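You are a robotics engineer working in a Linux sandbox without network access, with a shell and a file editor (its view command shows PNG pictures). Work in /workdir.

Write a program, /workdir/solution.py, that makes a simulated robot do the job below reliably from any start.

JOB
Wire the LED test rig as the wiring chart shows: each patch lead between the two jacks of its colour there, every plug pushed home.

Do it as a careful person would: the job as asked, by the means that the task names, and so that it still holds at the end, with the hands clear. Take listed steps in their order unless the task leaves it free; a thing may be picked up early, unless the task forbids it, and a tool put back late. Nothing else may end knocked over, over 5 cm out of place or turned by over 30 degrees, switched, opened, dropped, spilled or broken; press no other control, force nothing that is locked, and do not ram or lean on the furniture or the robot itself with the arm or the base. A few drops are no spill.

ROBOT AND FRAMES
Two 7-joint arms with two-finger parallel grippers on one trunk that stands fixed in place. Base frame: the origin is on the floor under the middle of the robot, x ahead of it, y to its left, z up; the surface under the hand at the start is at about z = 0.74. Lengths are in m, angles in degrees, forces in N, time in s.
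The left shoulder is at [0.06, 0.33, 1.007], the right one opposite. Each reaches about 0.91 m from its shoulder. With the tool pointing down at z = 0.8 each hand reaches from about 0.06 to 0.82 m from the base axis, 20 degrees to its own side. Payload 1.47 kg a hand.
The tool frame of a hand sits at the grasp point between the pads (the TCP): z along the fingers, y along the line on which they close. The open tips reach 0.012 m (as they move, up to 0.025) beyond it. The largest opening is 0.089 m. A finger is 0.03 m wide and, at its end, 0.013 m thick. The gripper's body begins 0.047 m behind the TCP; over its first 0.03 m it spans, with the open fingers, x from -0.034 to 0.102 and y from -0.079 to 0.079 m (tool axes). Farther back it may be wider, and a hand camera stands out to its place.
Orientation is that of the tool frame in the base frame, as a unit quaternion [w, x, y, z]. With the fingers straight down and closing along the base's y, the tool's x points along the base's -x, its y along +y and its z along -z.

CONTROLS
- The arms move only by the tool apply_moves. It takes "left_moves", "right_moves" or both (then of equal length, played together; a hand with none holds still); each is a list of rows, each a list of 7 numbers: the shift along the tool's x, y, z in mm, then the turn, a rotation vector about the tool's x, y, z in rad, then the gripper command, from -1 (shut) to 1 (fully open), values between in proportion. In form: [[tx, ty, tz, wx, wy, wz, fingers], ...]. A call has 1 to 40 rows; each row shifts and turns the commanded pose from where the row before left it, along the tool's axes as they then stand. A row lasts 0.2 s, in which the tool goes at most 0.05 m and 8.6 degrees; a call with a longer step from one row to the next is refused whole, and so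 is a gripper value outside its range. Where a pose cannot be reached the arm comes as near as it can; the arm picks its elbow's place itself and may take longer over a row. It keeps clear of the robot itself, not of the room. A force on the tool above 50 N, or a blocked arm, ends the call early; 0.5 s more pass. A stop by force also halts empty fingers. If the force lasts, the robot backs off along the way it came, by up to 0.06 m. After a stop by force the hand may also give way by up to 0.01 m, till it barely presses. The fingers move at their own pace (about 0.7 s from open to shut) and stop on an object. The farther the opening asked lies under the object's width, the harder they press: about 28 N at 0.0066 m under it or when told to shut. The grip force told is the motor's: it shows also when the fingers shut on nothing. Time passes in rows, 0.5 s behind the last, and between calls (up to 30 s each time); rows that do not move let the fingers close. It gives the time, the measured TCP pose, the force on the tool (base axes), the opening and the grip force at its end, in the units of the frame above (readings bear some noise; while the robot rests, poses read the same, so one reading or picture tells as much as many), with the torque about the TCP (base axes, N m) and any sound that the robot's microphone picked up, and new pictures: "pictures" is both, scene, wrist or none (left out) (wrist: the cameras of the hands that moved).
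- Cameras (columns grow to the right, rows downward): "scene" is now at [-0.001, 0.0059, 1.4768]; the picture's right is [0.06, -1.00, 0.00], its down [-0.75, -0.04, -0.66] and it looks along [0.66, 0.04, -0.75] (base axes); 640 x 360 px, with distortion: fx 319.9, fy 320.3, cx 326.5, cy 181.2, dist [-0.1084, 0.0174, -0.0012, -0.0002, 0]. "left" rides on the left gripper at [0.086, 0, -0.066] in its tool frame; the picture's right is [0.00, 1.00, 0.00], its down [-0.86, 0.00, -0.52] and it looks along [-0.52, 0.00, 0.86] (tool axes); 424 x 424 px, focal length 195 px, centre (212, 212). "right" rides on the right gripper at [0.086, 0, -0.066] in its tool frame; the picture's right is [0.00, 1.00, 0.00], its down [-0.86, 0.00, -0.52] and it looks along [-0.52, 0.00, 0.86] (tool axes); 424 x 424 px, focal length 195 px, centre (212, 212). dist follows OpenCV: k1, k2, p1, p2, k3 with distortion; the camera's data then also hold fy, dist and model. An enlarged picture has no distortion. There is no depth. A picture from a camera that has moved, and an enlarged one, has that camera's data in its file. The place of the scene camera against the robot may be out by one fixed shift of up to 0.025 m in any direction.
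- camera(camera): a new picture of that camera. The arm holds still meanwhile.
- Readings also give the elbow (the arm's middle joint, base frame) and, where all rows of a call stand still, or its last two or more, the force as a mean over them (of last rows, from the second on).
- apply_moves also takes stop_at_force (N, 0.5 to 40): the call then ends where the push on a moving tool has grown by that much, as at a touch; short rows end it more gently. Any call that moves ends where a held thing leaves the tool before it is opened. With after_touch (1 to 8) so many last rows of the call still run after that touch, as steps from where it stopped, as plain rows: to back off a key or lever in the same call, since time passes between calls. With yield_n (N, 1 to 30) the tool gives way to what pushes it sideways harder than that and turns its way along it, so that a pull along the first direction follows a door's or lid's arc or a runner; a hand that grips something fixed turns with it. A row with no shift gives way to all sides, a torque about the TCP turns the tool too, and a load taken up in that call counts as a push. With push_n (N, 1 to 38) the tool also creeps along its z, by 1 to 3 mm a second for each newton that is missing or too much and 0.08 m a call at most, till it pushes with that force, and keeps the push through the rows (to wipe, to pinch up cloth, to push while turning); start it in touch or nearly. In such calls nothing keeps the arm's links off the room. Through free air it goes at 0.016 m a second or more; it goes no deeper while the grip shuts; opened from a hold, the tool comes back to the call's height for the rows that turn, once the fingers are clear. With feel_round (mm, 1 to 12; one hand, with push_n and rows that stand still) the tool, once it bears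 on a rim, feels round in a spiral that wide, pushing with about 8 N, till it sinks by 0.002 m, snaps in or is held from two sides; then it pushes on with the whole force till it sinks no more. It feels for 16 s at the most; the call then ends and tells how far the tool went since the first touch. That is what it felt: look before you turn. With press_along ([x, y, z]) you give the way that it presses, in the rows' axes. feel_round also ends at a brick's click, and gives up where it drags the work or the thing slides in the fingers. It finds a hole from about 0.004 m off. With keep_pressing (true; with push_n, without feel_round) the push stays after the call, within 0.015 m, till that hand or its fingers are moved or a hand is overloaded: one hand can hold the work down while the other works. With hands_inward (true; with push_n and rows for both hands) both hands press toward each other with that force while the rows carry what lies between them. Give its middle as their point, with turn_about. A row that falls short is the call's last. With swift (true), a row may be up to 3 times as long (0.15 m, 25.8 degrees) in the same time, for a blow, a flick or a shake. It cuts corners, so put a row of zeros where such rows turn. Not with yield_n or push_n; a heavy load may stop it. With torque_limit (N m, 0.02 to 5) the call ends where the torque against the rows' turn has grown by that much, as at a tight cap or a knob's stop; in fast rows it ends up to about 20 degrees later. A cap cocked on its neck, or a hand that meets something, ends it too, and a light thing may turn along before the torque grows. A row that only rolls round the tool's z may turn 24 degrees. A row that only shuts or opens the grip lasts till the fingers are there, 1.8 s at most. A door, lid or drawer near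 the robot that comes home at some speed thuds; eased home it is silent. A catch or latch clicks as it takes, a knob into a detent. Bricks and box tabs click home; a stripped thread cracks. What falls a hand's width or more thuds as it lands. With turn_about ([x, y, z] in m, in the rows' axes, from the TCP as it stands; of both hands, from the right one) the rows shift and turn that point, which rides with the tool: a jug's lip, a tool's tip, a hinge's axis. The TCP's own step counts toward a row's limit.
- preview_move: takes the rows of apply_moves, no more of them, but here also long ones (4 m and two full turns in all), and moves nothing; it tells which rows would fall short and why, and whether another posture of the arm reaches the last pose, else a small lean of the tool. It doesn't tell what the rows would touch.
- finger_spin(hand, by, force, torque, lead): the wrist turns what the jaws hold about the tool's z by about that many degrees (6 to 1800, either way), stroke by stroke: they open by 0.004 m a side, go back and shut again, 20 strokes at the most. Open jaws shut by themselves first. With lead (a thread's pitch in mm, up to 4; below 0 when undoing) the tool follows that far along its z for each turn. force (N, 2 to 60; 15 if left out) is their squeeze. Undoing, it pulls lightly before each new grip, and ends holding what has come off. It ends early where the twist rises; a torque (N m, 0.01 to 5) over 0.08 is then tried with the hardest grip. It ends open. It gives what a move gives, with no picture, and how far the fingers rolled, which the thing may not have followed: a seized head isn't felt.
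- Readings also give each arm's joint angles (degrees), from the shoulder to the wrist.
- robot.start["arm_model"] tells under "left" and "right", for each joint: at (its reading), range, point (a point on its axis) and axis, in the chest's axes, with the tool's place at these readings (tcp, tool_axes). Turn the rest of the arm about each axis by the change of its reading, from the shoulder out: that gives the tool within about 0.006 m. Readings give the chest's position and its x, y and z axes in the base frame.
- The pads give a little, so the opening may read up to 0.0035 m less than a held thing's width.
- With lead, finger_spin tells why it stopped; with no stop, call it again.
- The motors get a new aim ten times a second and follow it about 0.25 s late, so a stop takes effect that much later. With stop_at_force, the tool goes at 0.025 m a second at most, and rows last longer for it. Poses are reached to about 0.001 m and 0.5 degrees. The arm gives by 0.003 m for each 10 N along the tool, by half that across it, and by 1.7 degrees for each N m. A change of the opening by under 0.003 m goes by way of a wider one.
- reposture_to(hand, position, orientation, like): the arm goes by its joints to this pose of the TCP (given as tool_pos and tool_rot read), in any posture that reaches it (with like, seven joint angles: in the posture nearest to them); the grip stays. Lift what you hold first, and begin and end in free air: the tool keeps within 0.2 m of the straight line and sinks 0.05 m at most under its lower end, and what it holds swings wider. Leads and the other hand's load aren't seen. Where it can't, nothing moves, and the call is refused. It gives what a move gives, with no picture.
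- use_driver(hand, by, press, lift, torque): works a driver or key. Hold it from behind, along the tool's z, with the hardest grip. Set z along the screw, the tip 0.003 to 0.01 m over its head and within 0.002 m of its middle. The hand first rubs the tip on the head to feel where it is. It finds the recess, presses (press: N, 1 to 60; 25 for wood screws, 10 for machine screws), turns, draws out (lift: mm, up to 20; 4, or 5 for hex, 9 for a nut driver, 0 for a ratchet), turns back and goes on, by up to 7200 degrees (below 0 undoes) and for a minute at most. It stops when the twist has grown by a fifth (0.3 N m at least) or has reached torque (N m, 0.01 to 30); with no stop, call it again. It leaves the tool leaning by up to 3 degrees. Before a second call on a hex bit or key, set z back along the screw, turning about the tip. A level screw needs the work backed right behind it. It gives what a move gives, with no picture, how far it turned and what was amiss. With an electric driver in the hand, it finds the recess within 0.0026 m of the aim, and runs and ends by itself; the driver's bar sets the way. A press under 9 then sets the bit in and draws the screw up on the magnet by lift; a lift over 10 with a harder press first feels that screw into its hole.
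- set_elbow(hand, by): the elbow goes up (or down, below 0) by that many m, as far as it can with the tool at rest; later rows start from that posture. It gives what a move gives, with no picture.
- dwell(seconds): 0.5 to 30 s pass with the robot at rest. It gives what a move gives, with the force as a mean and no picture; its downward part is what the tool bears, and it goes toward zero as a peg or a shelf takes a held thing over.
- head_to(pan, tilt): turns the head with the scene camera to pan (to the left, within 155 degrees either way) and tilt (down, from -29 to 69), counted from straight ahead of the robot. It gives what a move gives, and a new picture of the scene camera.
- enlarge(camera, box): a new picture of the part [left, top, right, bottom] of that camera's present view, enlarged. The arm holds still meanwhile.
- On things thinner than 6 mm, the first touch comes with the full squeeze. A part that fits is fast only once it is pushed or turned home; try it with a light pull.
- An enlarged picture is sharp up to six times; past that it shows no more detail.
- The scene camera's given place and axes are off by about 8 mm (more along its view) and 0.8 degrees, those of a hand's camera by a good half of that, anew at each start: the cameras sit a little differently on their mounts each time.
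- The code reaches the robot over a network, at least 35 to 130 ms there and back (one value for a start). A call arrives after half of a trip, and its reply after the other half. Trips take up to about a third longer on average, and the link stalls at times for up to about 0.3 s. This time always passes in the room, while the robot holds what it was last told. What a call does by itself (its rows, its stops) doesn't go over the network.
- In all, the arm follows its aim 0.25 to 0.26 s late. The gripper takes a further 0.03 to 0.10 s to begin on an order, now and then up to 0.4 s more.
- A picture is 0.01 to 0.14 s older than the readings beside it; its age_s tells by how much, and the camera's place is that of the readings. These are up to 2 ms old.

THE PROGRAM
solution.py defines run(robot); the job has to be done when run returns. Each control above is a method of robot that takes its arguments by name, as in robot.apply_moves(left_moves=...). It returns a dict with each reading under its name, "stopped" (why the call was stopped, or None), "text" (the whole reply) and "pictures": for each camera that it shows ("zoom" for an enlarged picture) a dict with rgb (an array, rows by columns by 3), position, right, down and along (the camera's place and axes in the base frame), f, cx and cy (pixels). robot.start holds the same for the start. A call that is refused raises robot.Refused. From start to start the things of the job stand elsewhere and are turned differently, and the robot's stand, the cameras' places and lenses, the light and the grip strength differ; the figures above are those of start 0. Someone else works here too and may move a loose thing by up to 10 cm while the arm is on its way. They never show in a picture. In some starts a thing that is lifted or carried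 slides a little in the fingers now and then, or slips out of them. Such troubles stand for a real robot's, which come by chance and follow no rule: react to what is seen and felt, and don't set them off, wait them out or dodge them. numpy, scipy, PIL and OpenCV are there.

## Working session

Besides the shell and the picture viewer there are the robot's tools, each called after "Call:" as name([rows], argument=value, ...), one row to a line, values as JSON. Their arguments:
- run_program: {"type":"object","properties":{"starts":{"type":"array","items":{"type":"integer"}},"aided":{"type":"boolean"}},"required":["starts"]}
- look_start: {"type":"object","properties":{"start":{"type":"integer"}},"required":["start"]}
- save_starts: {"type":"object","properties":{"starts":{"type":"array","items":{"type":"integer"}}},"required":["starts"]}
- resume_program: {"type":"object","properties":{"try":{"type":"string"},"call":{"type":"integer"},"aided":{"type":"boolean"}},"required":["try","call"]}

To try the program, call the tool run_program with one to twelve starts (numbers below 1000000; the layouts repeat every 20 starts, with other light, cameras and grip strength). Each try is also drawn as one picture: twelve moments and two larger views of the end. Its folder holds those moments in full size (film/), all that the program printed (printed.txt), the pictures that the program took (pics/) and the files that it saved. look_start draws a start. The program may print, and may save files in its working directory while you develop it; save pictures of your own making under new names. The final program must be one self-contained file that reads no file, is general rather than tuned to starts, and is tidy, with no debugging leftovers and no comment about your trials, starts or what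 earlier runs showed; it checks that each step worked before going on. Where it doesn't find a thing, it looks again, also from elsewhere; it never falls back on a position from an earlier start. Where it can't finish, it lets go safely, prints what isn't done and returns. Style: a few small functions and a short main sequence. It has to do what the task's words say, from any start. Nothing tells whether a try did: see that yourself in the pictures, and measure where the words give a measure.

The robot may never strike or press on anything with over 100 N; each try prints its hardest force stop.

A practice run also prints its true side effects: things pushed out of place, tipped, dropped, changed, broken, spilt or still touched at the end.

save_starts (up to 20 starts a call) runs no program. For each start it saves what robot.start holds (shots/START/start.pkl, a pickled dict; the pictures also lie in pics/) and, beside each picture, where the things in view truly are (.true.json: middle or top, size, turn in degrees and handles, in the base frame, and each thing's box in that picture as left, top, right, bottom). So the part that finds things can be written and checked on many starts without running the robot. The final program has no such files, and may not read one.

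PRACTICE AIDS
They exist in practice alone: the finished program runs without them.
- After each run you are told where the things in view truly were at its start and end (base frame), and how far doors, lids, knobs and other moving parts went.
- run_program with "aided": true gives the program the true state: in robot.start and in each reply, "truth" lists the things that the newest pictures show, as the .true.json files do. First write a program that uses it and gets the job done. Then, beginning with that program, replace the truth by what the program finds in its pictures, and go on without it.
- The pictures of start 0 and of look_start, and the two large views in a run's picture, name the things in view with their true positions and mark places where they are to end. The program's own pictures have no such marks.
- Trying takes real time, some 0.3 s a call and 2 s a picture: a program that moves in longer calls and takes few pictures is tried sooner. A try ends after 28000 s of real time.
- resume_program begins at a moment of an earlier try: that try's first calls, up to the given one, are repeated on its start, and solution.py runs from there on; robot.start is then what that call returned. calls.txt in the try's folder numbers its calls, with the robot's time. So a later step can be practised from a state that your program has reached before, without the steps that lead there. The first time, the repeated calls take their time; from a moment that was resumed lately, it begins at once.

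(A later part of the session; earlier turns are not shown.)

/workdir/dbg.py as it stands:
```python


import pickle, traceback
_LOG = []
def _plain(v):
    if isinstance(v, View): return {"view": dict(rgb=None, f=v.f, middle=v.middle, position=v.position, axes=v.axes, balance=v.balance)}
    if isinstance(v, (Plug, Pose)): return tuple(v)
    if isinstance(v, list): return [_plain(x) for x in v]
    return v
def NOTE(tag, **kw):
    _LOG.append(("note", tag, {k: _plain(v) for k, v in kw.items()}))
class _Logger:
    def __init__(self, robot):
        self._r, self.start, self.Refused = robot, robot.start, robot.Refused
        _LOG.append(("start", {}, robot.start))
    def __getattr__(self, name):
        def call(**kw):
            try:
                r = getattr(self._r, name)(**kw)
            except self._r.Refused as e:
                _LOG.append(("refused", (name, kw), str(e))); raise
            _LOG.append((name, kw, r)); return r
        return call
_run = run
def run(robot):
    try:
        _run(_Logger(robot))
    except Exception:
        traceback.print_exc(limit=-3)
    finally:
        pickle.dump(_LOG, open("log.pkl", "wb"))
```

```bash
cd /workdir && ls && cat build.sh && wc -l p1_vision.py p2_robot.py p3_job.py && cat p3_job.py
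```

```text
after.py
ana.py
arch.py
build.sh
camoff.py
camz.py
cases.pkl
dbg.py
e1.py
e2.py
e3.py
e4.py
e5.py
e6.py
ed.py
exp.py
final.py
fit_test.py
geo.py
good_v4.py
good_v6.py
hold2.py
home2.py
home_test.py
hue.py
hue2.py
hue3.py
hue4.py
inhand.py
inj.py
inj2.py
inj3.py
kin.py
lib.py
main.py
mkres.py
mont.py
moved.py
old_p1_v3.py
old_p1_v4.py
old_p1_v5.py
old_p1_v6.py
old_p2_v3.py
old_p2_v4.py
old_p2_v5.py
old_p2_v6.py
old_p3_v3.py
old_p3_v4.py
old_p3_v5.py
old_p3_v6.py
p1_vision.py
p2_old.py
p2_robot.py
p2_v2.py
p3_job.py
parks.py
pic.py
pics
pushes.py
rep.py
res.py
runs
scan_test.py
sheet.py
shots
snaps.py
solution.py
start0
stress.py
t1.py
t2.py
tr.py
vis.py
viz
zt.py
#!/bin/bash
cd /workdir
if [ "$1" = dbg ]; then cat p1_vision.py p2_robot.py p3_job.py dbg.py $2 > solution.py; else cat p1_vision.py p2_robot.py p3_job.py | grep -v '^ *NOTE(' > solution.py; fi
python3 -c "import ast;ast.parse(open('solution.py').read())"
  364 p1_vision.py
  296 p2_robot.py
  412 p3_job.py
 1072 total


# ---------------------------------------------------------------- choosing what to do

# One plug to be plugged: the jack's number, where the lead's other end is, and the other loose plugs.
Job = namedtuple("Job", "colour plug number other_end neighbours")


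class Grasp(namedtuple("Grasp", "hand flip pitch")):
    """A way of taking a lying plug: at flip 0 the hand's camera is over the cable, at 180 over the pin."""

    def pose(self, plug):
        pin = plug.axes[:, 0]
        yaw = self.hand.wrap(heading(-pin) + self.flip)
        height = 0.0015 - BODY_HALF[2] + FINGER_HALF * abs(np.sin(np.radians(self.pitch)))
        tips = plug.centre - 0.001 * pin + height * UP
        return Pose(tips - FINGER_END * attitude(yaw, self.pitch)[:, 2], yaw, self.pitch)


def in_hand(plug, position, axes):
    """A plug's pose in the tool's axes, once the fingers have centred it."""
    centre, pin = axes.T @ (plug.centre - position) * (1, 0, 1), unit(axes.T @ plug.axes[:, 0] * (1, 0, 1))
    return Plug(centre, np.column_stack([pin, (0, 1, 0), np.cross(pin, (0, 1, 0))]))


def in_room(hand, held):
    return Plug(hand.position + hand.axes @ held.centre, hand.axes @ held.axes)


def pin_tip(plug):
    return plug.centre + (BODY_HALF[0] + PIN_LENGTH) * plug.axes[:, 0]


def upright_pitch(held):
    return float(np.degrees(np.arctan2(-held.axes[0, 0], held.axes[2, 0])))


def at_jack(hand, rig, number, held, offset):
    """The pose in which the held plug stands upright with its pin's tip at an offset from a jack."""
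    jack = rig.jacks[number]
    yaw = rig.yaw + float(np.clip(0.4 * heading(jack - (0.06, 0.33 * hand.side, 0)), -15, 15))
    pitch = min(upright_pitch(held), STEEPEST)
    return Pose(jack + rig.axes @ offset - attitude(yaw, pitch) @ pin_tip(held), yaw, pitch)


def distinct(sightings):
    """The best of the (score, plug) sightings at each place, the best first."""
    kept = []
    for score, plug in sorted(sightings, key=lambda item: -item[0]):
        if all(np.linalg.norm((plug.centre - other.centre)[:2]) > 0.025 for _, other in kept):
            kept.append((score, plug))
    return kept


def loose_plugs(head, hands, rig, free, thorough):
    """The loose plugs of each colour that has free jacks; the hands look too if any is missing or in doubt."""
    found, bench = {colour: [] for colour in free}, rig.region((-0.28, 0.1), (-0.32, 0.32), (-BOX_HEIGHT,))
    for count, view in enumerate(views_of(head, hands, bench, 31)):
        NOTE("scan", view=view, home=sorted(rig.filled))
        for colour, jacks in free.items():
            found[colour] = distinct(found[colour] + plugs_in(view, colour, rig.resting_place))[:len(jacks)]
        sure = all(sum(score > 0.75 for score, _ in found[colour]) == len(free[colour]) for colour in free)
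        if sure and (count >= 3 or not thorough):
            break
    return {colour: [plug for _, plug in plugs] for colour, plugs in found.items()}


def next_colour(rig, free, loose, tries):
    """A half-plugged lead, else the lead nearest the rig; leads that keep failing wait."""
    def urgency(colour):
        return tries[colour] // 8, len(free[colour]), -max((rig.local(p.centre)[0] for p in loose[colour]), default=-1)

    return min(free, key=urgency)


def next_job(rig, colour, pair, loose, other_end_first):
    """The plug of a lead to take next; of two loose ends, the one that leaves the cable more slack."""
    plugs, free = sorted(loose[colour], key=lambda p: -rig.local(p.centre)[1]), sorted(set(pair) - rig.filled)
    if not plugs:
        raise Setback(f"no loose {colour} plug was found")
    if len(plugs) == 2:
        choices = [(plugs[i], free[i], plugs[1 - i].centre) for i in (0, 1)]
        choices.sort(key=lambda choice: np.linalg.norm(rig.jacks[choice[1]] - choice[2]), reverse=other_end_first)
        plug, number, other_end = choices[0]
    else:
        plug, number = plugs[0], min(free, key=lambda n: np.linalg.norm(rig.jacks[n] - plugs[0].centre))
        other_end = rig.jacks[sum(pair) - number]
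    return Job(colour, plug, number, other_end, [p for others in loose.values() for p in others if p is not plug])


def free_spot(rig, near, other_end, neighbours):
    """A plug lying in front of the rig a little way from a point, clear of its neighbours, its cable slack."""
    def cost(spot):
        offset = rig.local(spot) - rig.local(other_end)
        room = min([np.linalg.norm(spot - p.centre) for p in neighbours] + [0.05])
        strain = max(0.0, np.linalg.norm(offset[:2]) - 0.25) + max(0.0, 0.1 - abs(offset[1]))
        return abs(np.linalg.norm(spot - near) - 0.03) - 5 * room + 10 * strain

    spot = min(rig.region(np.arange(-0.19, -0.115, 0.01), np.arange(-0.2, 0.205, 0.01), (LYING,)), key=cost)
    return Plug(spot, rig.axes @ turn("z", 90 if rig.local(spot)[1] > rig.local(other_end)[1] else -90))


def cable_bend(job, grasp, yaw):
    """How far round the fingers the cable is bent once the hand has taken the plug and turned to a yaw."""
    lying = (heading(-job.plug.axes[:, 0]) - heading(job.other_end - job.plug.centre) + 180) % 360 - 180
    return abs(lying + yaw - grasp.pose(job.plug).yaw)


def among_cables(rig, grasp, plug):
    """Whether the hand's camera would come in over the boxes, where it can hook a lead that is plugged in."""
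    back, left, _ = rig.local(plug.centre + CAMERA_AHEAD * turn("z", grasp.pose(plug).yaw)[:, 0])
    return bool(rig.filled and back > -0.028 and abs(left) < 0.25)


def plans(hands, rig, job, spot):
    """Grasps to try in turn, each with whether it serves for plugging in or only for moving the plug to the spot."""
    plug = job.plug
    hands = nearer_first(hands, plug.centre + 0.33 * plug.axes[:, 0])
    for grasp in (Grasp(hand, 0, -LEAN) for hand in hands):
        pose = grasp.pose(plug)
        held = in_hand(plug, pose.position, attitude(pose.yaw, pose.pitch))
        way = [at_jack(grasp.hand, rig, job.number, held, offset) for offset in (BEFORE_JACK, -PIN_LENGTH * UP)]
        clear = rig.local(plug.centre)[0] < -0.04 and rig.intrusion(pose) < 0.007 and not among_cables(rig, grasp, plug)
        if clear and cable_bend(job, grasp, way[0].yaw) < 150 and grasp.hand.reaches(pose, *way):
            yield grasp, True
            break

    def cost(grasp):
        intrusion = max(0.0, rig.intrusion(grasp.pose(plug)), rig.intrusion(grasp.pose(spot)))
        return round(intrusion, 3) + (0.02 if cable_bend(job, grasp, grasp.pose(spot).yaw) > 150 else 0)

    grasps = [Grasp(*choice) for choice in itertools.product(hands, (0, 180), (0, -LEAN, LEAN))]
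    for grasp in sorted(grasps, key=lambda grasp: cost(grasp) + 0.012 * among_cables(rig, grasp, plug)):
        if cost(grasp) < 0.025 and grasp.hand.reaches(grasp.pose(plug), grasp.pose(spot)):
            yield grasp, False


# ---------------------------------------------------------------- handling one plug

def examine(grasp, rig, colour, plug):
    """Find a lying plug exactly, by a look from above and one from the pose before the grasp."""
    hand = grasp.hand
    for _ in range(3):
        over = hand.aimed_at(plug.centre, 0.2, grasp.pose(plug).yaw, 10)
        hand.go(raised(over, 0.09), over, within=0.04)
        top = hand.look(plug.centre, 0.09)
        seen = [p for _, p in plugs_in(top, colour, rig.resting_place)]
        if not seen:
            break
        plug = min(seen, key=lambda p: np.linalg.norm(p.centre - plug.centre))
        leaning = Grasp(hand, 0, -LEAN).pose(Plug(plug.centre, turn("z", over.yaw + 180)))
        hand.go(rig.clear_above(leaning, 0.06), within=0.04)
        shots = [(view, plug_mask(view, colour, plug.centre)) for view in (top, hand.look(plug.centre))]
        for leeway, enough in (((0.01, 0.01, 0.01, 30, 1, 20), 0.82), ((0.02, 0.02, 0.03, 30, 25, 30), 0.55)):
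            fitted, score = fit_either_way(shots, plug, leeway)
            NOTE("examined", colour=colour, plug=fitted, views=[s[0] for s in shots], info=round(score, 2))
            if score > enough:
                return fitted
    raise Setback(f"the {colour} plug was not where it had been seen")


def close_on(hand, rig, pose):
    """Go down to a pose as far as is free and shut the fingers; tell by how much the hand stayed above it."""
    hand.go(rig.clear_above(pose, 0.018), within=0.0008)
    hand.glide(pose, step=0.004, stop_at_force=5)
    NOTE("down", err=hand.position - pose.position)
    height = hand.position[2] - pose.position[2]
    hand.grip(0.0)
    return height


def pick(grasp, rig, colour, plug):
    """Take a plug by its body; return its pose in the tool's axes, or None."""
    hand, aside = grasp.hand, -0.014 * rig.axes[:, 0]
    if close_on(hand, rig, grasp.pose(plug)) > 0.002 and hand.holding and -0.08 < rig.local(plug.centre)[0] < -0.04:
        # The hand rests on a box: draw the plug out from there and take it deeper.
        hand.go(raised(hand.pose._replace(position=hand.position + aside), 0.001), step=0.005)
        hand.grip(PLUG_OPENING)
        hand.go(raised(hand.pose, 0.05), step=0.02)
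        plug = examine(grasp, rig, colour, plug._replace(centre=plug.centre + aside))
        close_on(hand, rig, grasp.pose(plug))
    # Wider than the plug's faces yet narrower than its corners: a cable or a pin is caught with it.
    return in_hand(plug, hand.position, hand.axes) if hand.holding and not 0.015 < hand.width < 0.0171 else None


def put_down(hand, pose):
    clear = raised(hand.pose, 0.025)
    hand.glide(clear, step=0.004)
    hand.glide(raised(pose, max(0.05, clear.position[2] - pose.position[2])), raised(pose, 0.025), step=0.02)
    hand.glide(pose, step=0.003, stop_at_force=3)


def check_hold(hand, colour, held):
    """Where the plug now sits between the fingers, or None if it can't be plugged in from there."""
    guess = in_room(hand, held)
    view = hand.look(guess.centre, 0.03)
    NOTE("hold", held=held, view=view)
    ends = held_ends(view, colour, guess)
    if ends is None:
        return None
    held = in_hand(fit_held(view, ends, guess), hand.position, hand.axes)
    NOTE("refit", held=held, info=(np.round(1000 * held.centre, 1), round(upright_pitch(held), 1)))
    return held if 50 < upright_pitch(held) < STEEPEST + 4 and held.centre[2] < FINGER_END + 0.006 else None


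def pin_depth(hand, rig, number, held):
    return float((rig.jacks[number] - pin_tip(in_room(hand, held)))[2])


def push_home(hand, force):
    """Push the held plug straight down till that force stops it; tell whether it was heard to snap in."""
    hand.glide(raised(hand.pose, -0.027), step=0.0015, stop_at_force=force)
    NOTE("push", info=(force, "snap" in hand.reply["text"], bool(hand.reply["stopped"])))
    return hand.holding and "snap" in hand.reply["text"]


def grip_higher(hand):
    """Grip a plug that stands in its jack higher up, clear of any cable under the fingers."""
    NOTE("event", info="grip higher")
    hand.grip(PLUG_OPENING)
    hand.go(raised(hand.pose, 0.007), step=0.004)
    hand.grip(0.0)


def find_hole(hand, rig, number, held):
    """Dab the pin lightly on the jack, at its middle and then round it, till it sinks in."""
    hand.go(at_jack(hand, rig, number, held, 0.015 * UP), step=0.015)
    for back, left in DABS:
        hand.go(at_jack(hand, rig, number, held, (back, left, 0.006)), step=0.003, within=0.0005)
        hand.glide(at_jack(hand, rig, number, held, (back, left, -0.008)), step=0.0008, stop_at_force=5)
        NOTE("dab", tip=hand.position + hand.axes @ pin_tip(held) - rig.jacks[number])
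        if not hand.holding or pin_depth(hand, rig, number, held) > 0.003:
            return hand.holding
    return False


def seat(hand, rig, number, held):
    """Push the plug home: lightly, then firmly, then from a higher grip. Return whether it is, and its hold."""
    if push_home(hand, LIGHT_PUSH):
        return True, held
    NOTE("event", info=("firm", round(1000 * pin_depth(hand, rig, number, held), 1)))
    if hand.holding and pin_depth(hand, rig, number, held) > 0.007 and push_home(hand, FIRM_PUSH):
        return True, held
    if not hand.holding or pin_depth(hand, rig, number, held) < 0.012:
        return False, held
    plug = in_room(hand, held)
    grip_higher(hand)
    held = in_hand(plug, hand.position, hand.axes)
    return push_home(hand, FIRM_PUSH), held


def plug_in(hand, rig, job, held):
    """Carry the held plug to its jack, push it home and release it."""
    for _ in range(2):
        hand.go(at_jack(hand, rig, job.number, held, BEFORE_JACK), step=0.02)
        held = check_hold(hand, job.colour, held) if hand.holding else None
        if held is None:
            raise Setback(f"the {job.colour} plug slipped in the fingers")
        if find_hole(hand, rig, job.number, held):
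            home, held = seat(hand, rig, job.number, held)
            NOTE("entered", tip=hand.position + hand.axes @ pin_tip(held) - rig.jacks[job.number])
            if home:
                rig.filled.add(job.number)
                hand.grip(PLUG_OPENING)
                return
        hand.go(raised(hand.pose, BEFORE_JACK[2] + pin_depth(hand, rig, job.number, held)), step=0.004)
    raise Setback(f"the {job.colour} plug did not go in")


def carry(grasp, direct, rig, job, held, spot):
    """Plug the held plug in, or else lay it down at the spot, where it is easier to take."""
    hand = grasp.hand
    try:
        hand.go(raised(hand.pose, 0.05), step=0.02)
        if direct:
            plug_in(hand, rig, job, held)
    finally:
        if hand.holding:
            put_down(hand, grasp.pose(spot))


def do_job(hands, rig, job):
    """Take the job's plug and carry it; plan anew if it lies otherwise than thought or is not caught."""
    missed = []
    for _ in range(3):
        spot = free_spot(rig, job.plug.centre, job.other_end, job.neighbours)
        grasp, direct = first_found((plan for plan in plans(hands, rig, job, spot) if plan not in missed), "a grasp")
        NOTE("event", info=(grasp.hand.name, grasp.flip, grasp.pitch, round(rig.intrusion(grasp.pose(job.plug)), 3), np.round(1000 * rig.local(job.plug.centre)), round(heading(job.plug.axes[:, 0])), np.round(1000 * rig.local(spot.centre)))) if not direct else None
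        thought, job = job.plug, job._replace(plug=examine(grasp, rig, job.colour, job.plug))
        if np.linalg.norm(job.plug.centre - thought.centre) < 0.015 and job.plug.axes[:, 0] @ thought.axes[:, 0] > 0.9:
            held = pick(grasp, rig, job.colour, job.plug)
            if held is not None:
                return carry(grasp, direct, rig, job, held, spot)
            missed.append((grasp, direct))
        NOTE("event", info=("replan", len(missed), np.round(1000 * (job.plug.centre - thought.centre)), np.round(job.plug.axes[:, 0], 2)))
        grasp.hand.let_go()
    raise Setback(f"the {job.colour} plug could not be taken")


# ---------------------------------------------------------------- plugs that are in

def looks_home(view, rig, colour, number):
    mask = plug_mask(view, colour, rig.jacks[number])
    score, lift = max((match(view, mask, rig.standing(number, lift)), lift) for lift in np.arange(-0.004, 0.016, 0.001))
    NOTE("home", info=(colour, number, round(score, 2), round(lift * 1000))) if not (score > 0.72 and lift < 0.0035) else None
    return score > 0.72 and lift < 0.0035


def doubtful_jack(head, hands, rig, wiring, trusted):
    """A filled jack in which no camera sees the plug standing at its full depth, or None."""
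    overview = head.look(rig.region((-0.03, 0.05), (-0.24, 0.24), (0, 0.05)))
    for colour, pair in wiring.items():
        for number in rig.filled.intersection(pair) - trusted:
            closer = views_of(head, hands, rig.region((-0.03, 0.03), JACK_ALONG[number] + (-0.03, 0.03), (0, 0.04)), 80)
            if not any(looks_home(view, rig, colour, number) for view in itertools.chain([overview], closer)):
                return number
    return None


def take_standing(hands, rig, number):
    """Shut the nearer hand on the plug in a jack, which then no longer counts as filled; return the grasp."""
    grasp, lying = Grasp(nearer_first(hands, rig.jacks[number])[0], 0, -LEAN), Plug(np.zeros(3), np.eye(3))
    hand, pose = grasp.hand, grasp.pose(lying)
    held = in_hand(lying, pose.position, attitude(pose.yaw, pose.pitch))
    front = at_jack(hand, rig, number, held, (BEFORE_JACK[0], 0, -0.008))
    hand.go(raised(front, 0.1), front)
    hand.glide(at_jack(hand, rig, number, held, (0, 0, -0.008)), step=0.005, stop_at_force=6)
    hand.grip(0.0)
    rig.filled.remove(number)
    if not hand.holding:
        raise Setback("a plug was no longer in its jack")
    return grasp


def press_again(hands, rig, number):
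    """Take the plug in a jack and push it down till it snaps in or bottoms."""
    hand = take_standing(hands, rig, number).hand
    if not push_home(hand, FIRM_PUSH):
        grip_higher(hand)
        push_home(hand, FIRM_PUSH)
    if hand.holding:
        rig.filled.add(number)


def start_over(hands, rig, number, neighbours):
    """Pull out the one plugged end of a lead, lift the whole lead clear and draw it out along the bench."""
    grasp = take_standing(hands, rig, number)
    hand = grasp.hand
    landing, middle, end = rig.region((-0.14,), hand.side * np.array((-0.13, 0.0, 0.2)), (LYING,))
    spot = free_spot(rig, end, middle, neighbours)
    first, last = grasp.pose(spot._replace(centre=landing)), grasp.pose(spot)
    hand.glide(raised(hand.pose, 0.04), step=0.003)
    if hand.glide(raised(hand.pose, 0.2), raised(first, LEAD_LENGTH + 0.06), step=0.01, stop_at_force=15):
        hand.glide(raised(first, 0.14), raised(last, 0.06), step=0.01)
    put_down(hand, last)


# ---------------------------------------------------------------- the job

def advance(head, hands, rig, wiring, tries, stalled):
    """Take the next step with one lead; stalled counts the steps in a row that brought nothing."""
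    free = {colour: set(pair) - rig.filled for colour, pair in wiring.items() if set(pair) - rig.filled}
    loose = loose_plugs(head, hands, rig, free, thorough=stalled % 4 == 2)
    colour = next_colour(rig, free, loose, tries)
    plugged = rig.filled.intersection(wiring[colour])
    tries[colour] += 1
    if plugged and stalled % 4 == 3:
        NOTE("event", info=("start over", colour))
        start_over(hands, rig, min(plugged), [plug for other in loose if other != colour for plug in loose[other]])
    else:
        job = next_job(rig, colour, wiring[colour], loose, other_end_first=stalled % 4 == 3)
        NOTE("job", colour=job.colour, plug=job.plug, number=job.number, info=(job.colour, job.number))
        do_job(hands, rig, job)


def wire(head, hands, rig, wiring):
    """Plug in one plug after the other, and keep checking those that are in."""
    tries, pressed, stalled = dict.fromkeys(wiring, 0), set(), 0
    for _ in range(ROUNDS):
        before = set(rig.filled)
        try:
            if (doubt := doubtful_jack(head, hands, rig, wiring, pressed)) is not None:
                NOTE("event", info=("doubt", doubt))
                pressed.add(doubt)
                press_again(hands, rig, doubt)
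            elif len(rig.filled) < len(rig.jacks):
                advance(head, hands, rig, wiring, tries, stalled)
                stalled += 1
            else:
                return
        except (Setback, head.robot.Refused) as setback:
            NOTE("setback", info=str(setback))
            print(f"Trying again: {setback}.")
            stalled += 1
        if rig.filled != before:
            pressed, stalled = set(), 0
        for hand in hands:
            hand.let_go()


def run(robot):
    head, hands = Head(robot), [Hand(robot, "left"), Hand(robot, "right")]
    try:
        for hand in hands:
            hand.park()
        rig, wiring = survey(head, hands)
    except (Setback, robot.Refused) as setback:
        print(f"Nothing is wired: {setback}.")
        return
    wire(head, hands, rig, wiring)
    undone = [colour for colour, pair in wiring.items() if set(pair) - rig.filled]
    print(f"Not fully plugged in: {', '.join(undone)}." if undone else "All four leads are plugged in.")
```

```bash
cd /workdir && cat p2_robot.py
```

```text
# ---------------------------------------------------------------- the robot

LEAN, STEEPEST = 25.0, 71.0
FULL_OPENING, PLUG_OPENING = 0.089, 0.022
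PARK_JOINTS = [0, -25, 0, 135, 0, 70, -100]
LIGHT_PUSH, FIRM_PUSH = 16, 28
ROUNDS = 40
LYING = BODY_HALF[2] - BOX_HEIGHT

# The left hand's calibration views, as (yaw, pitch, place along the jacks); the right hand's mirror them.
VIEWPOINTS = ((-135, 20, 0.1), (-90, 25, 0.1), (-80, -15, 0.12), (-45, 40, 0.08), (0, 55, 0.1), (-20, 45, 0.0))

# Offsets of a pin's tip from its jack (back, left, up): where it waits, and where it feels for the hole.
BEFORE_JACK = (-0.07, 0.0, 0.02)
DABS = 0.0018 * np.array([(0, 0), (1, 0), (-1, 0), (0, 1), (0, -1), (2, 0), (-2, 0)])

# The hand in the tool's axes, in slices of (z, least x, greatest x, half width) from the fingertips to the wrist.
FINGER_END, FINGER_HALF, CAMERA_AHEAD = 0.025, 0.015, 0.117
HAND_SLICES = ((0.025, -0.015, 0.015, 0.018), (0.018, -0.015, 0.015, 0.025), (-0.02, -0.015, 0.015, 0.047),
               (-0.042, -0.015, 0.015, 0.088), (-0.05, -0.035, 0.075, 0.02), (-0.065, 0.075, 0.102, 0.015),
               (-0.15, -0.05, 0.05, 0.05), (-0.25, -0.05, 0.05, 0.05))
HAND_OUTLINE = np.array([(x, y, z) for z, least, most, half in HAND_SLICES
                         for x in np.linspace(least, most, 7) for y in np.linspace(-half, half, 13)])

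# A hand's pose: at yaw 0 and pitch 0 the fingers point down with the camera ahead; pitch raises them forward.
Pose = namedtuple("Pose", "position yaw pitch")


class Setback(Exception):
    """A step did not work out."""


def attitude(yaw, pitch):
    return turn("ZY", yaw, -pitch) @ np.diag([1.0, -1.0, -1.0])


def raised(pose, height):
    return pose._replace(position=pose.position + height * UP)


class Rig:
    """The row of jacks and which of them are filled, with axes toward the back, the left and up."""

    def __init__(self, jacks):
        self.jacks, self.centre, self.filled = jacks, jacks.mean(0), set()
        self.yaw = heading(jacks[0] - jacks[-1]) - 90
        self.axes = turn("z", self.yaw)

    def local(self, points):
        return (points - self.centre) @ self.axes

    def point(self, offsets):
        return self.centre + np.asarray(offsets) @ self.axes.T

    def region(self, back, left, up):
        return self.point(list(itertools.product(back, left, up)))

    def standing(self, number, lift=0.0):
        """A plug as it stands in a jack."""
        return Plug(self.jacks[number] + (BODY_HALF[0] + 0.0005 + lift) * UP, self.axes @ turn("y", 90))

    def resting_place(self, view, pixel):
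        """Where a loose plug seen at this pixel would lie, on a box or on the bench; or None."""
        for plug in map(self.standing, self.filled):
            if np.linalg.norm(view.project(plug.centre) - pixel) < 0.008 * view.pixels_per_metre(plug.centre):
                return None
        on_box = view.on_level(pixel, self.centre[2] + BODY_HALF[2])
        back, left, _ = self.local(on_box)
        if -0.02 < back < 0.08 and abs(left) < 2 * BOX_PITCH:
            return on_box
        on_bench = view.on_level(pixel, self.centre[2] + LYING)
        back, left, _ = self.local(on_bench)
        return on_bench if -0.3 < back < 0.15 and abs(left) < 0.38 else None

    def intrusion(self, pose):
        """How deep a hand in this pose would reach into the chart, the trays, a plugged plug or the boxes."""
        back, left, up = self.local(pose.position + HAND_OUTLINE @ attitude(pose.yaw, pose.pitch).T).T
        to_plug = np.min([np.hypot(back, left - JACK_ALONG[n]) for n in self.filled] + [np.ones_like(up)], axis=0)
        zones = [back > 0.16, left > 0.285, to_plug < 0.012, (abs(back - 0.03) < 0.051) & (abs(left) < 0.226)]
        return float(np.max(np.select(zones, [0.25, 0.03, 0.045, 0.0], -BOX_HEIGHT) - up))

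    def clear_above(self, pose, height):
        """The pose raised by a height, or by more if the hand would not be clear there."""
        return raised(pose, max(height, self.intrusion(pose) + 0.008))


def zoom(robot, camera, whole, points):
    """An enlarged picture of the given points; whole is the camera's present view."""
    pixels, size = whole.project(points), np.array(whole.rgb.shape[1::-1])
    low, high = np.clip(pixels.min(0), 0, size - 40), np.clip(pixels.max(0), 0, size)
    box = [int(v) for v in (*low, *np.maximum(high, low + 40))]
    return robot.enlarge(camera=camera, box=box)["pictures"]["zoom"]


class Head:
    def __init__(self, robot):
        self.robot, self.fix, self.whole = robot, np.zeros(6), None
        self.balance = white_balance(robot.start["pictures"]["scene"]["rgb"])

    def face(self, pan, tilt):
        self.whole = View(self.robot.head_to(pan=pan, tilt=tilt)["pictures"]["scene"], self.fix)

    def look(self, points):
        return View(zoom(self.robot, "scene", self.whole.correct(self.fix), points), self.fix, self.balance)


class Hand:
    def __init__(self, robot, name):
        self.robot, self.name, self.side = robot, name, 1 if name == "left" else -1
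        self.reply, self.opening, self.fix = robot.start, PLUG_OPENING, np.zeros(6)
        self.lens = View(robot.start["pictures"][name])
        self.balance = white_balance(self.lens.rgb)
        self.mount = self.axes.T @ (self.lens.position - self.position), self.axes.T @ self.lens.axes

    @property
    def position(self):
        return np.array(self.reply[self.name + "_tool_pos"])

    @property
    def axes(self):
        w, x, y, z = self.reply[self.name + "_tool_rot"]
        return Rotation.from_quat([x, y, z, w]).as_matrix()

    @property
    def pose(self):
        yaw = self.wrap(heading(self.axes[:, 1]) + 90)
        forward, _, up = turn("z", -yaw) @ self.axes[:, 2]
        return Pose(self.position, yaw, float(np.degrees(np.arctan2(forward, -up))))

    @property
    def width(self):
        return self.reply[self.name + "_gripper_width"]

    @property
    def holding(self):
        return self.opening == 0 and 0.010 < self.width < 0.020

    def wrap(self, yaw):
        """The yaw counted the way round that this wrist can turn."""
        least = -180 - 30 * self.side
        return (yaw - least) % 360 + least

    def rows(self, goals, step, swing=7.5):
        """The rows that lead from the measured pose through the goals."""
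        rows, start, position, axes = [], self.pose, self.position, self.axes
        for goal in goals:
            sweep = np.hypot(goal.yaw - start.yaw, goal.pitch - start.pitch)
            count = int(max(np.linalg.norm(goal.position - start.position) / step, sweep / swing)) + 1
            for share in np.arange(1, count + 1) / count:
                there = Pose(*(a + share * (b - a) for a, b in zip(start, goal)))
                spin = Rotation.from_matrix(axes.T @ attitude(there.yaw, there.pitch)).as_rotvec()
                spin *= min(1.0, np.radians(swing + 1) / (np.linalg.norm(spin) + 1e-9))
                rows.append([*(1000 * axes.T @ (there.position - position)), *spin])
                position, axes = there.position, axes @ Rotation.from_rotvec(spin).as_matrix()
            start = goal
        return rows

    def moves(self, rows):
        fingers = 2 * self.opening / FULL_OPENING - 1
        return {self.name + "_moves": [[float(v) for v in row] + [fingers] for row in rows]}

    def reaches(self, *goals):
        return "fall short" not in self.robot.preview_move(**self.moves(self.rows(goals, 0.3, 25)))["text"]

    def play(self, rows, **options):
        """Run the rows; tell whether they ran to their end."""
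        for first in range(0, len(rows), 40):
            self.reply = self.robot.apply_moves(**self.moves(rows[first:first + 40]), **options)
            if self.reply["stopped"]:
                return False
        return True

    def glide(self, *goals, step=0.035, **options):
        return self.play(self.rows(goals, step) + [[0] * 6] * 2, **options)

    def go(self, *goals, within=0.01, step=0.035):
        """Move through the goals and make sure of having arrived."""
        goal = goals[-1]
        for _ in range(4):
            if not self.glide(*goals, step=step):
                raise Setback(f"the {self.name} hand was stopped on its way")
            miss = goal.position - self.position
            if np.linalg.norm(miss) < within:
                return
            goals = [goal._replace(position=self.position + 0.75 * miss)]
        if np.linalg.norm(miss) > max(within, 0.003):
            raise Setback(f"the {self.name} hand did not get where it was sent")

    def grip(self, opening):
        self.opening = opening
        self.play([[0] * 6] * 3)

    def park(self):
        """Go up and aside, out of the head camera's view, into a known posture."""
        home, here = Pose(np.array([0.38, 0.42 * self.side, 1.02]), -90.0 * self.side, 0.0), self.pose
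        if np.linalg.norm(here.position - home.position) < 0.01:
            return
        if here.position[2] < 0.96:
            above = raised(here, 0.96 - here.position[2])
            self.glide(above, Pose((above.position + home.position) / 2, here.yaw, here.pitch / 3), step=0.025)
        x, y, z, w = Rotation.from_matrix(attitude(home.yaw, home.pitch)).as_quat()
        for height in (0.04, 0.08, 0.12):
            try:
                self.reply = self.robot.reposture_to(hand=self.name, position=home.position.tolist(),
                                                     orientation=[w, x, y, z], like=PARK_JOINTS)
                return
            except self.robot.Refused:
                self.glide(raised(home, height))

    def let_go(self):
        if self.opening != PLUG_OPENING:
            self.grip(PLUG_OPENING)
        if self.position[2] < 0.9:
            away = -self.axes[:, 2] if self.pose.pitch > 45 else UP
            self.glide(self.pose._replace(position=self.position + 0.09 * away), step=0.02)
        self.park()

    def aimed_at(self, target, distance, yaw, pitch):
        """The pose in which the hand's camera looks straight at a target from a distance."""
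        offset, axes = self.mount
        return Pose(target - attitude(yaw, pitch) @ (offset + distance * axes[:, 2]), yaw, pitch)

    def look(self, centre=None, reach=0.04):
        """The hand camera's whole view, or an enlarged one round a point, placed by the tool's reading."""
        offset, axes = self.mount
        self.lens.told = self.position + self.axes @ offset, self.axes @ axes
        self.lens.correct(self.fix)
        if centre is None:
            picture = self.robot.camera(camera=self.name)["pictures"][self.name]
        else:
            corners = centre + reach * np.array([[-1, -1, 0], [1, 1, 0]]) @ self.lens.axes.T
            picture = zoom(self.robot, self.name, self.lens, corners)
        return View(dict(picture, position=self.lens.told[0]), self.fix, self.balance)


def nearer_first(hands, point):
    return sorted(hands, key=lambda hand: -hand.side * point[1])


def views_of(head, hands, region, pitch):
    """Views of a region for as long as more are asked for: by the head, then by each hand."""
    yield head.look(region)
    reach = min(0.24, np.ptp(region, axis=0).max())
    for hand, (shift, yaw) in itertools.product(nearer_first(hands, region.mean(0)), ((0.4, -40), (-0.2, -15))):
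        target = region.mean(0) + (0, shift * reach * hand.side, 0)
        hand.glide(hand.aimed_at(target, 0.36, yaw * hand.side, pitch))
        view = hand.look(target, reach)
        hand.park()
        yield view


def first_found(findings, what):
    for finding in findings:
        if finding is not None:
            return finding
    raise Setback(f"{what} was not found")


# ---------------------------------------------------------------- getting to know the rig

def learn_rig(hand, rough):
    """Look at the jacks from several sides; this fixes both their places and the camera's seat."""
    for distance in (0.24, 0.22, 0.26):
        views = []
        for yaw, pitch, along in VIEWPOINTS:
            target = rough.point((-0.05 if yaw < -60 else 0, along * hand.side, 0))
            hand.glide(hand.aimed_at(target, distance, rough.yaw + yaw * hand.side, pitch))
            views.append(hand.look())
        hand.park()
        jacks = next((row for row in map(find_jack_row, views[::-1]) if row is not None), rough.jacks)
        for reach in (0.02, 0.005):
            sightings = [(view, seen) for view in views if (seen := sight_jacks(view, jacks, reach))]
            fix, jacks, miss = calibrate(sightings, jacks)
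        NOTE("learned", info=(hand.name, np.round(fix * 1000, 1), np.round(jacks.mean(0) * 1000, 1), round(miss, 2), [len(s[1]) for s in sightings]), fix=fix, jacks=jacks)
        if miss < 0.3 and sum(len(seen) >= 3 for _, seen in sightings) >= 5:
            hand.fix = fix
            return Rig(jacks)
    raise Setback(f"the {hand.name} hand's camera did not see the jacks well enough")


def survey(head, hands):
    """Find the rig, calibrate all cameras on it and read the chart."""
    head.face(-3, 48)
    bench = np.array(list(itertools.product((0.45, 0.85), (-0.45, 0.35), (BENCH_Z,))))
    rough = Rig(first_found(map(find_jack_row, views_of(head, hands, bench, 40)), "the rig"))
    left = learn_rig(hands[0], rough)
    rig = Rig((left.jacks + learn_rig(hands[1], left).jacks) / 2)
    head.face(heading(rig.centre), 48)
    boxes = head.look(rough.region((-0.03, 0.09), (-0.26, 0.26), (0,)))
    seen = sight_jacks(boxes, rough.jacks, 0.012)
    if len(seen) >= 5:
        head.fix = calibrate([(boxes, seen)], rig.jacks, jacks_known=True)[0]
    charts = views_of(head, hands, rig.region((0.12, 0.26), (-0.3, 0.3), (0.02, 0.24)), 75)
    return rig, first_found((read_wiring(chart, boxes.correct(head.fix), rig.jacks) for chart in charts), "the chart")
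```

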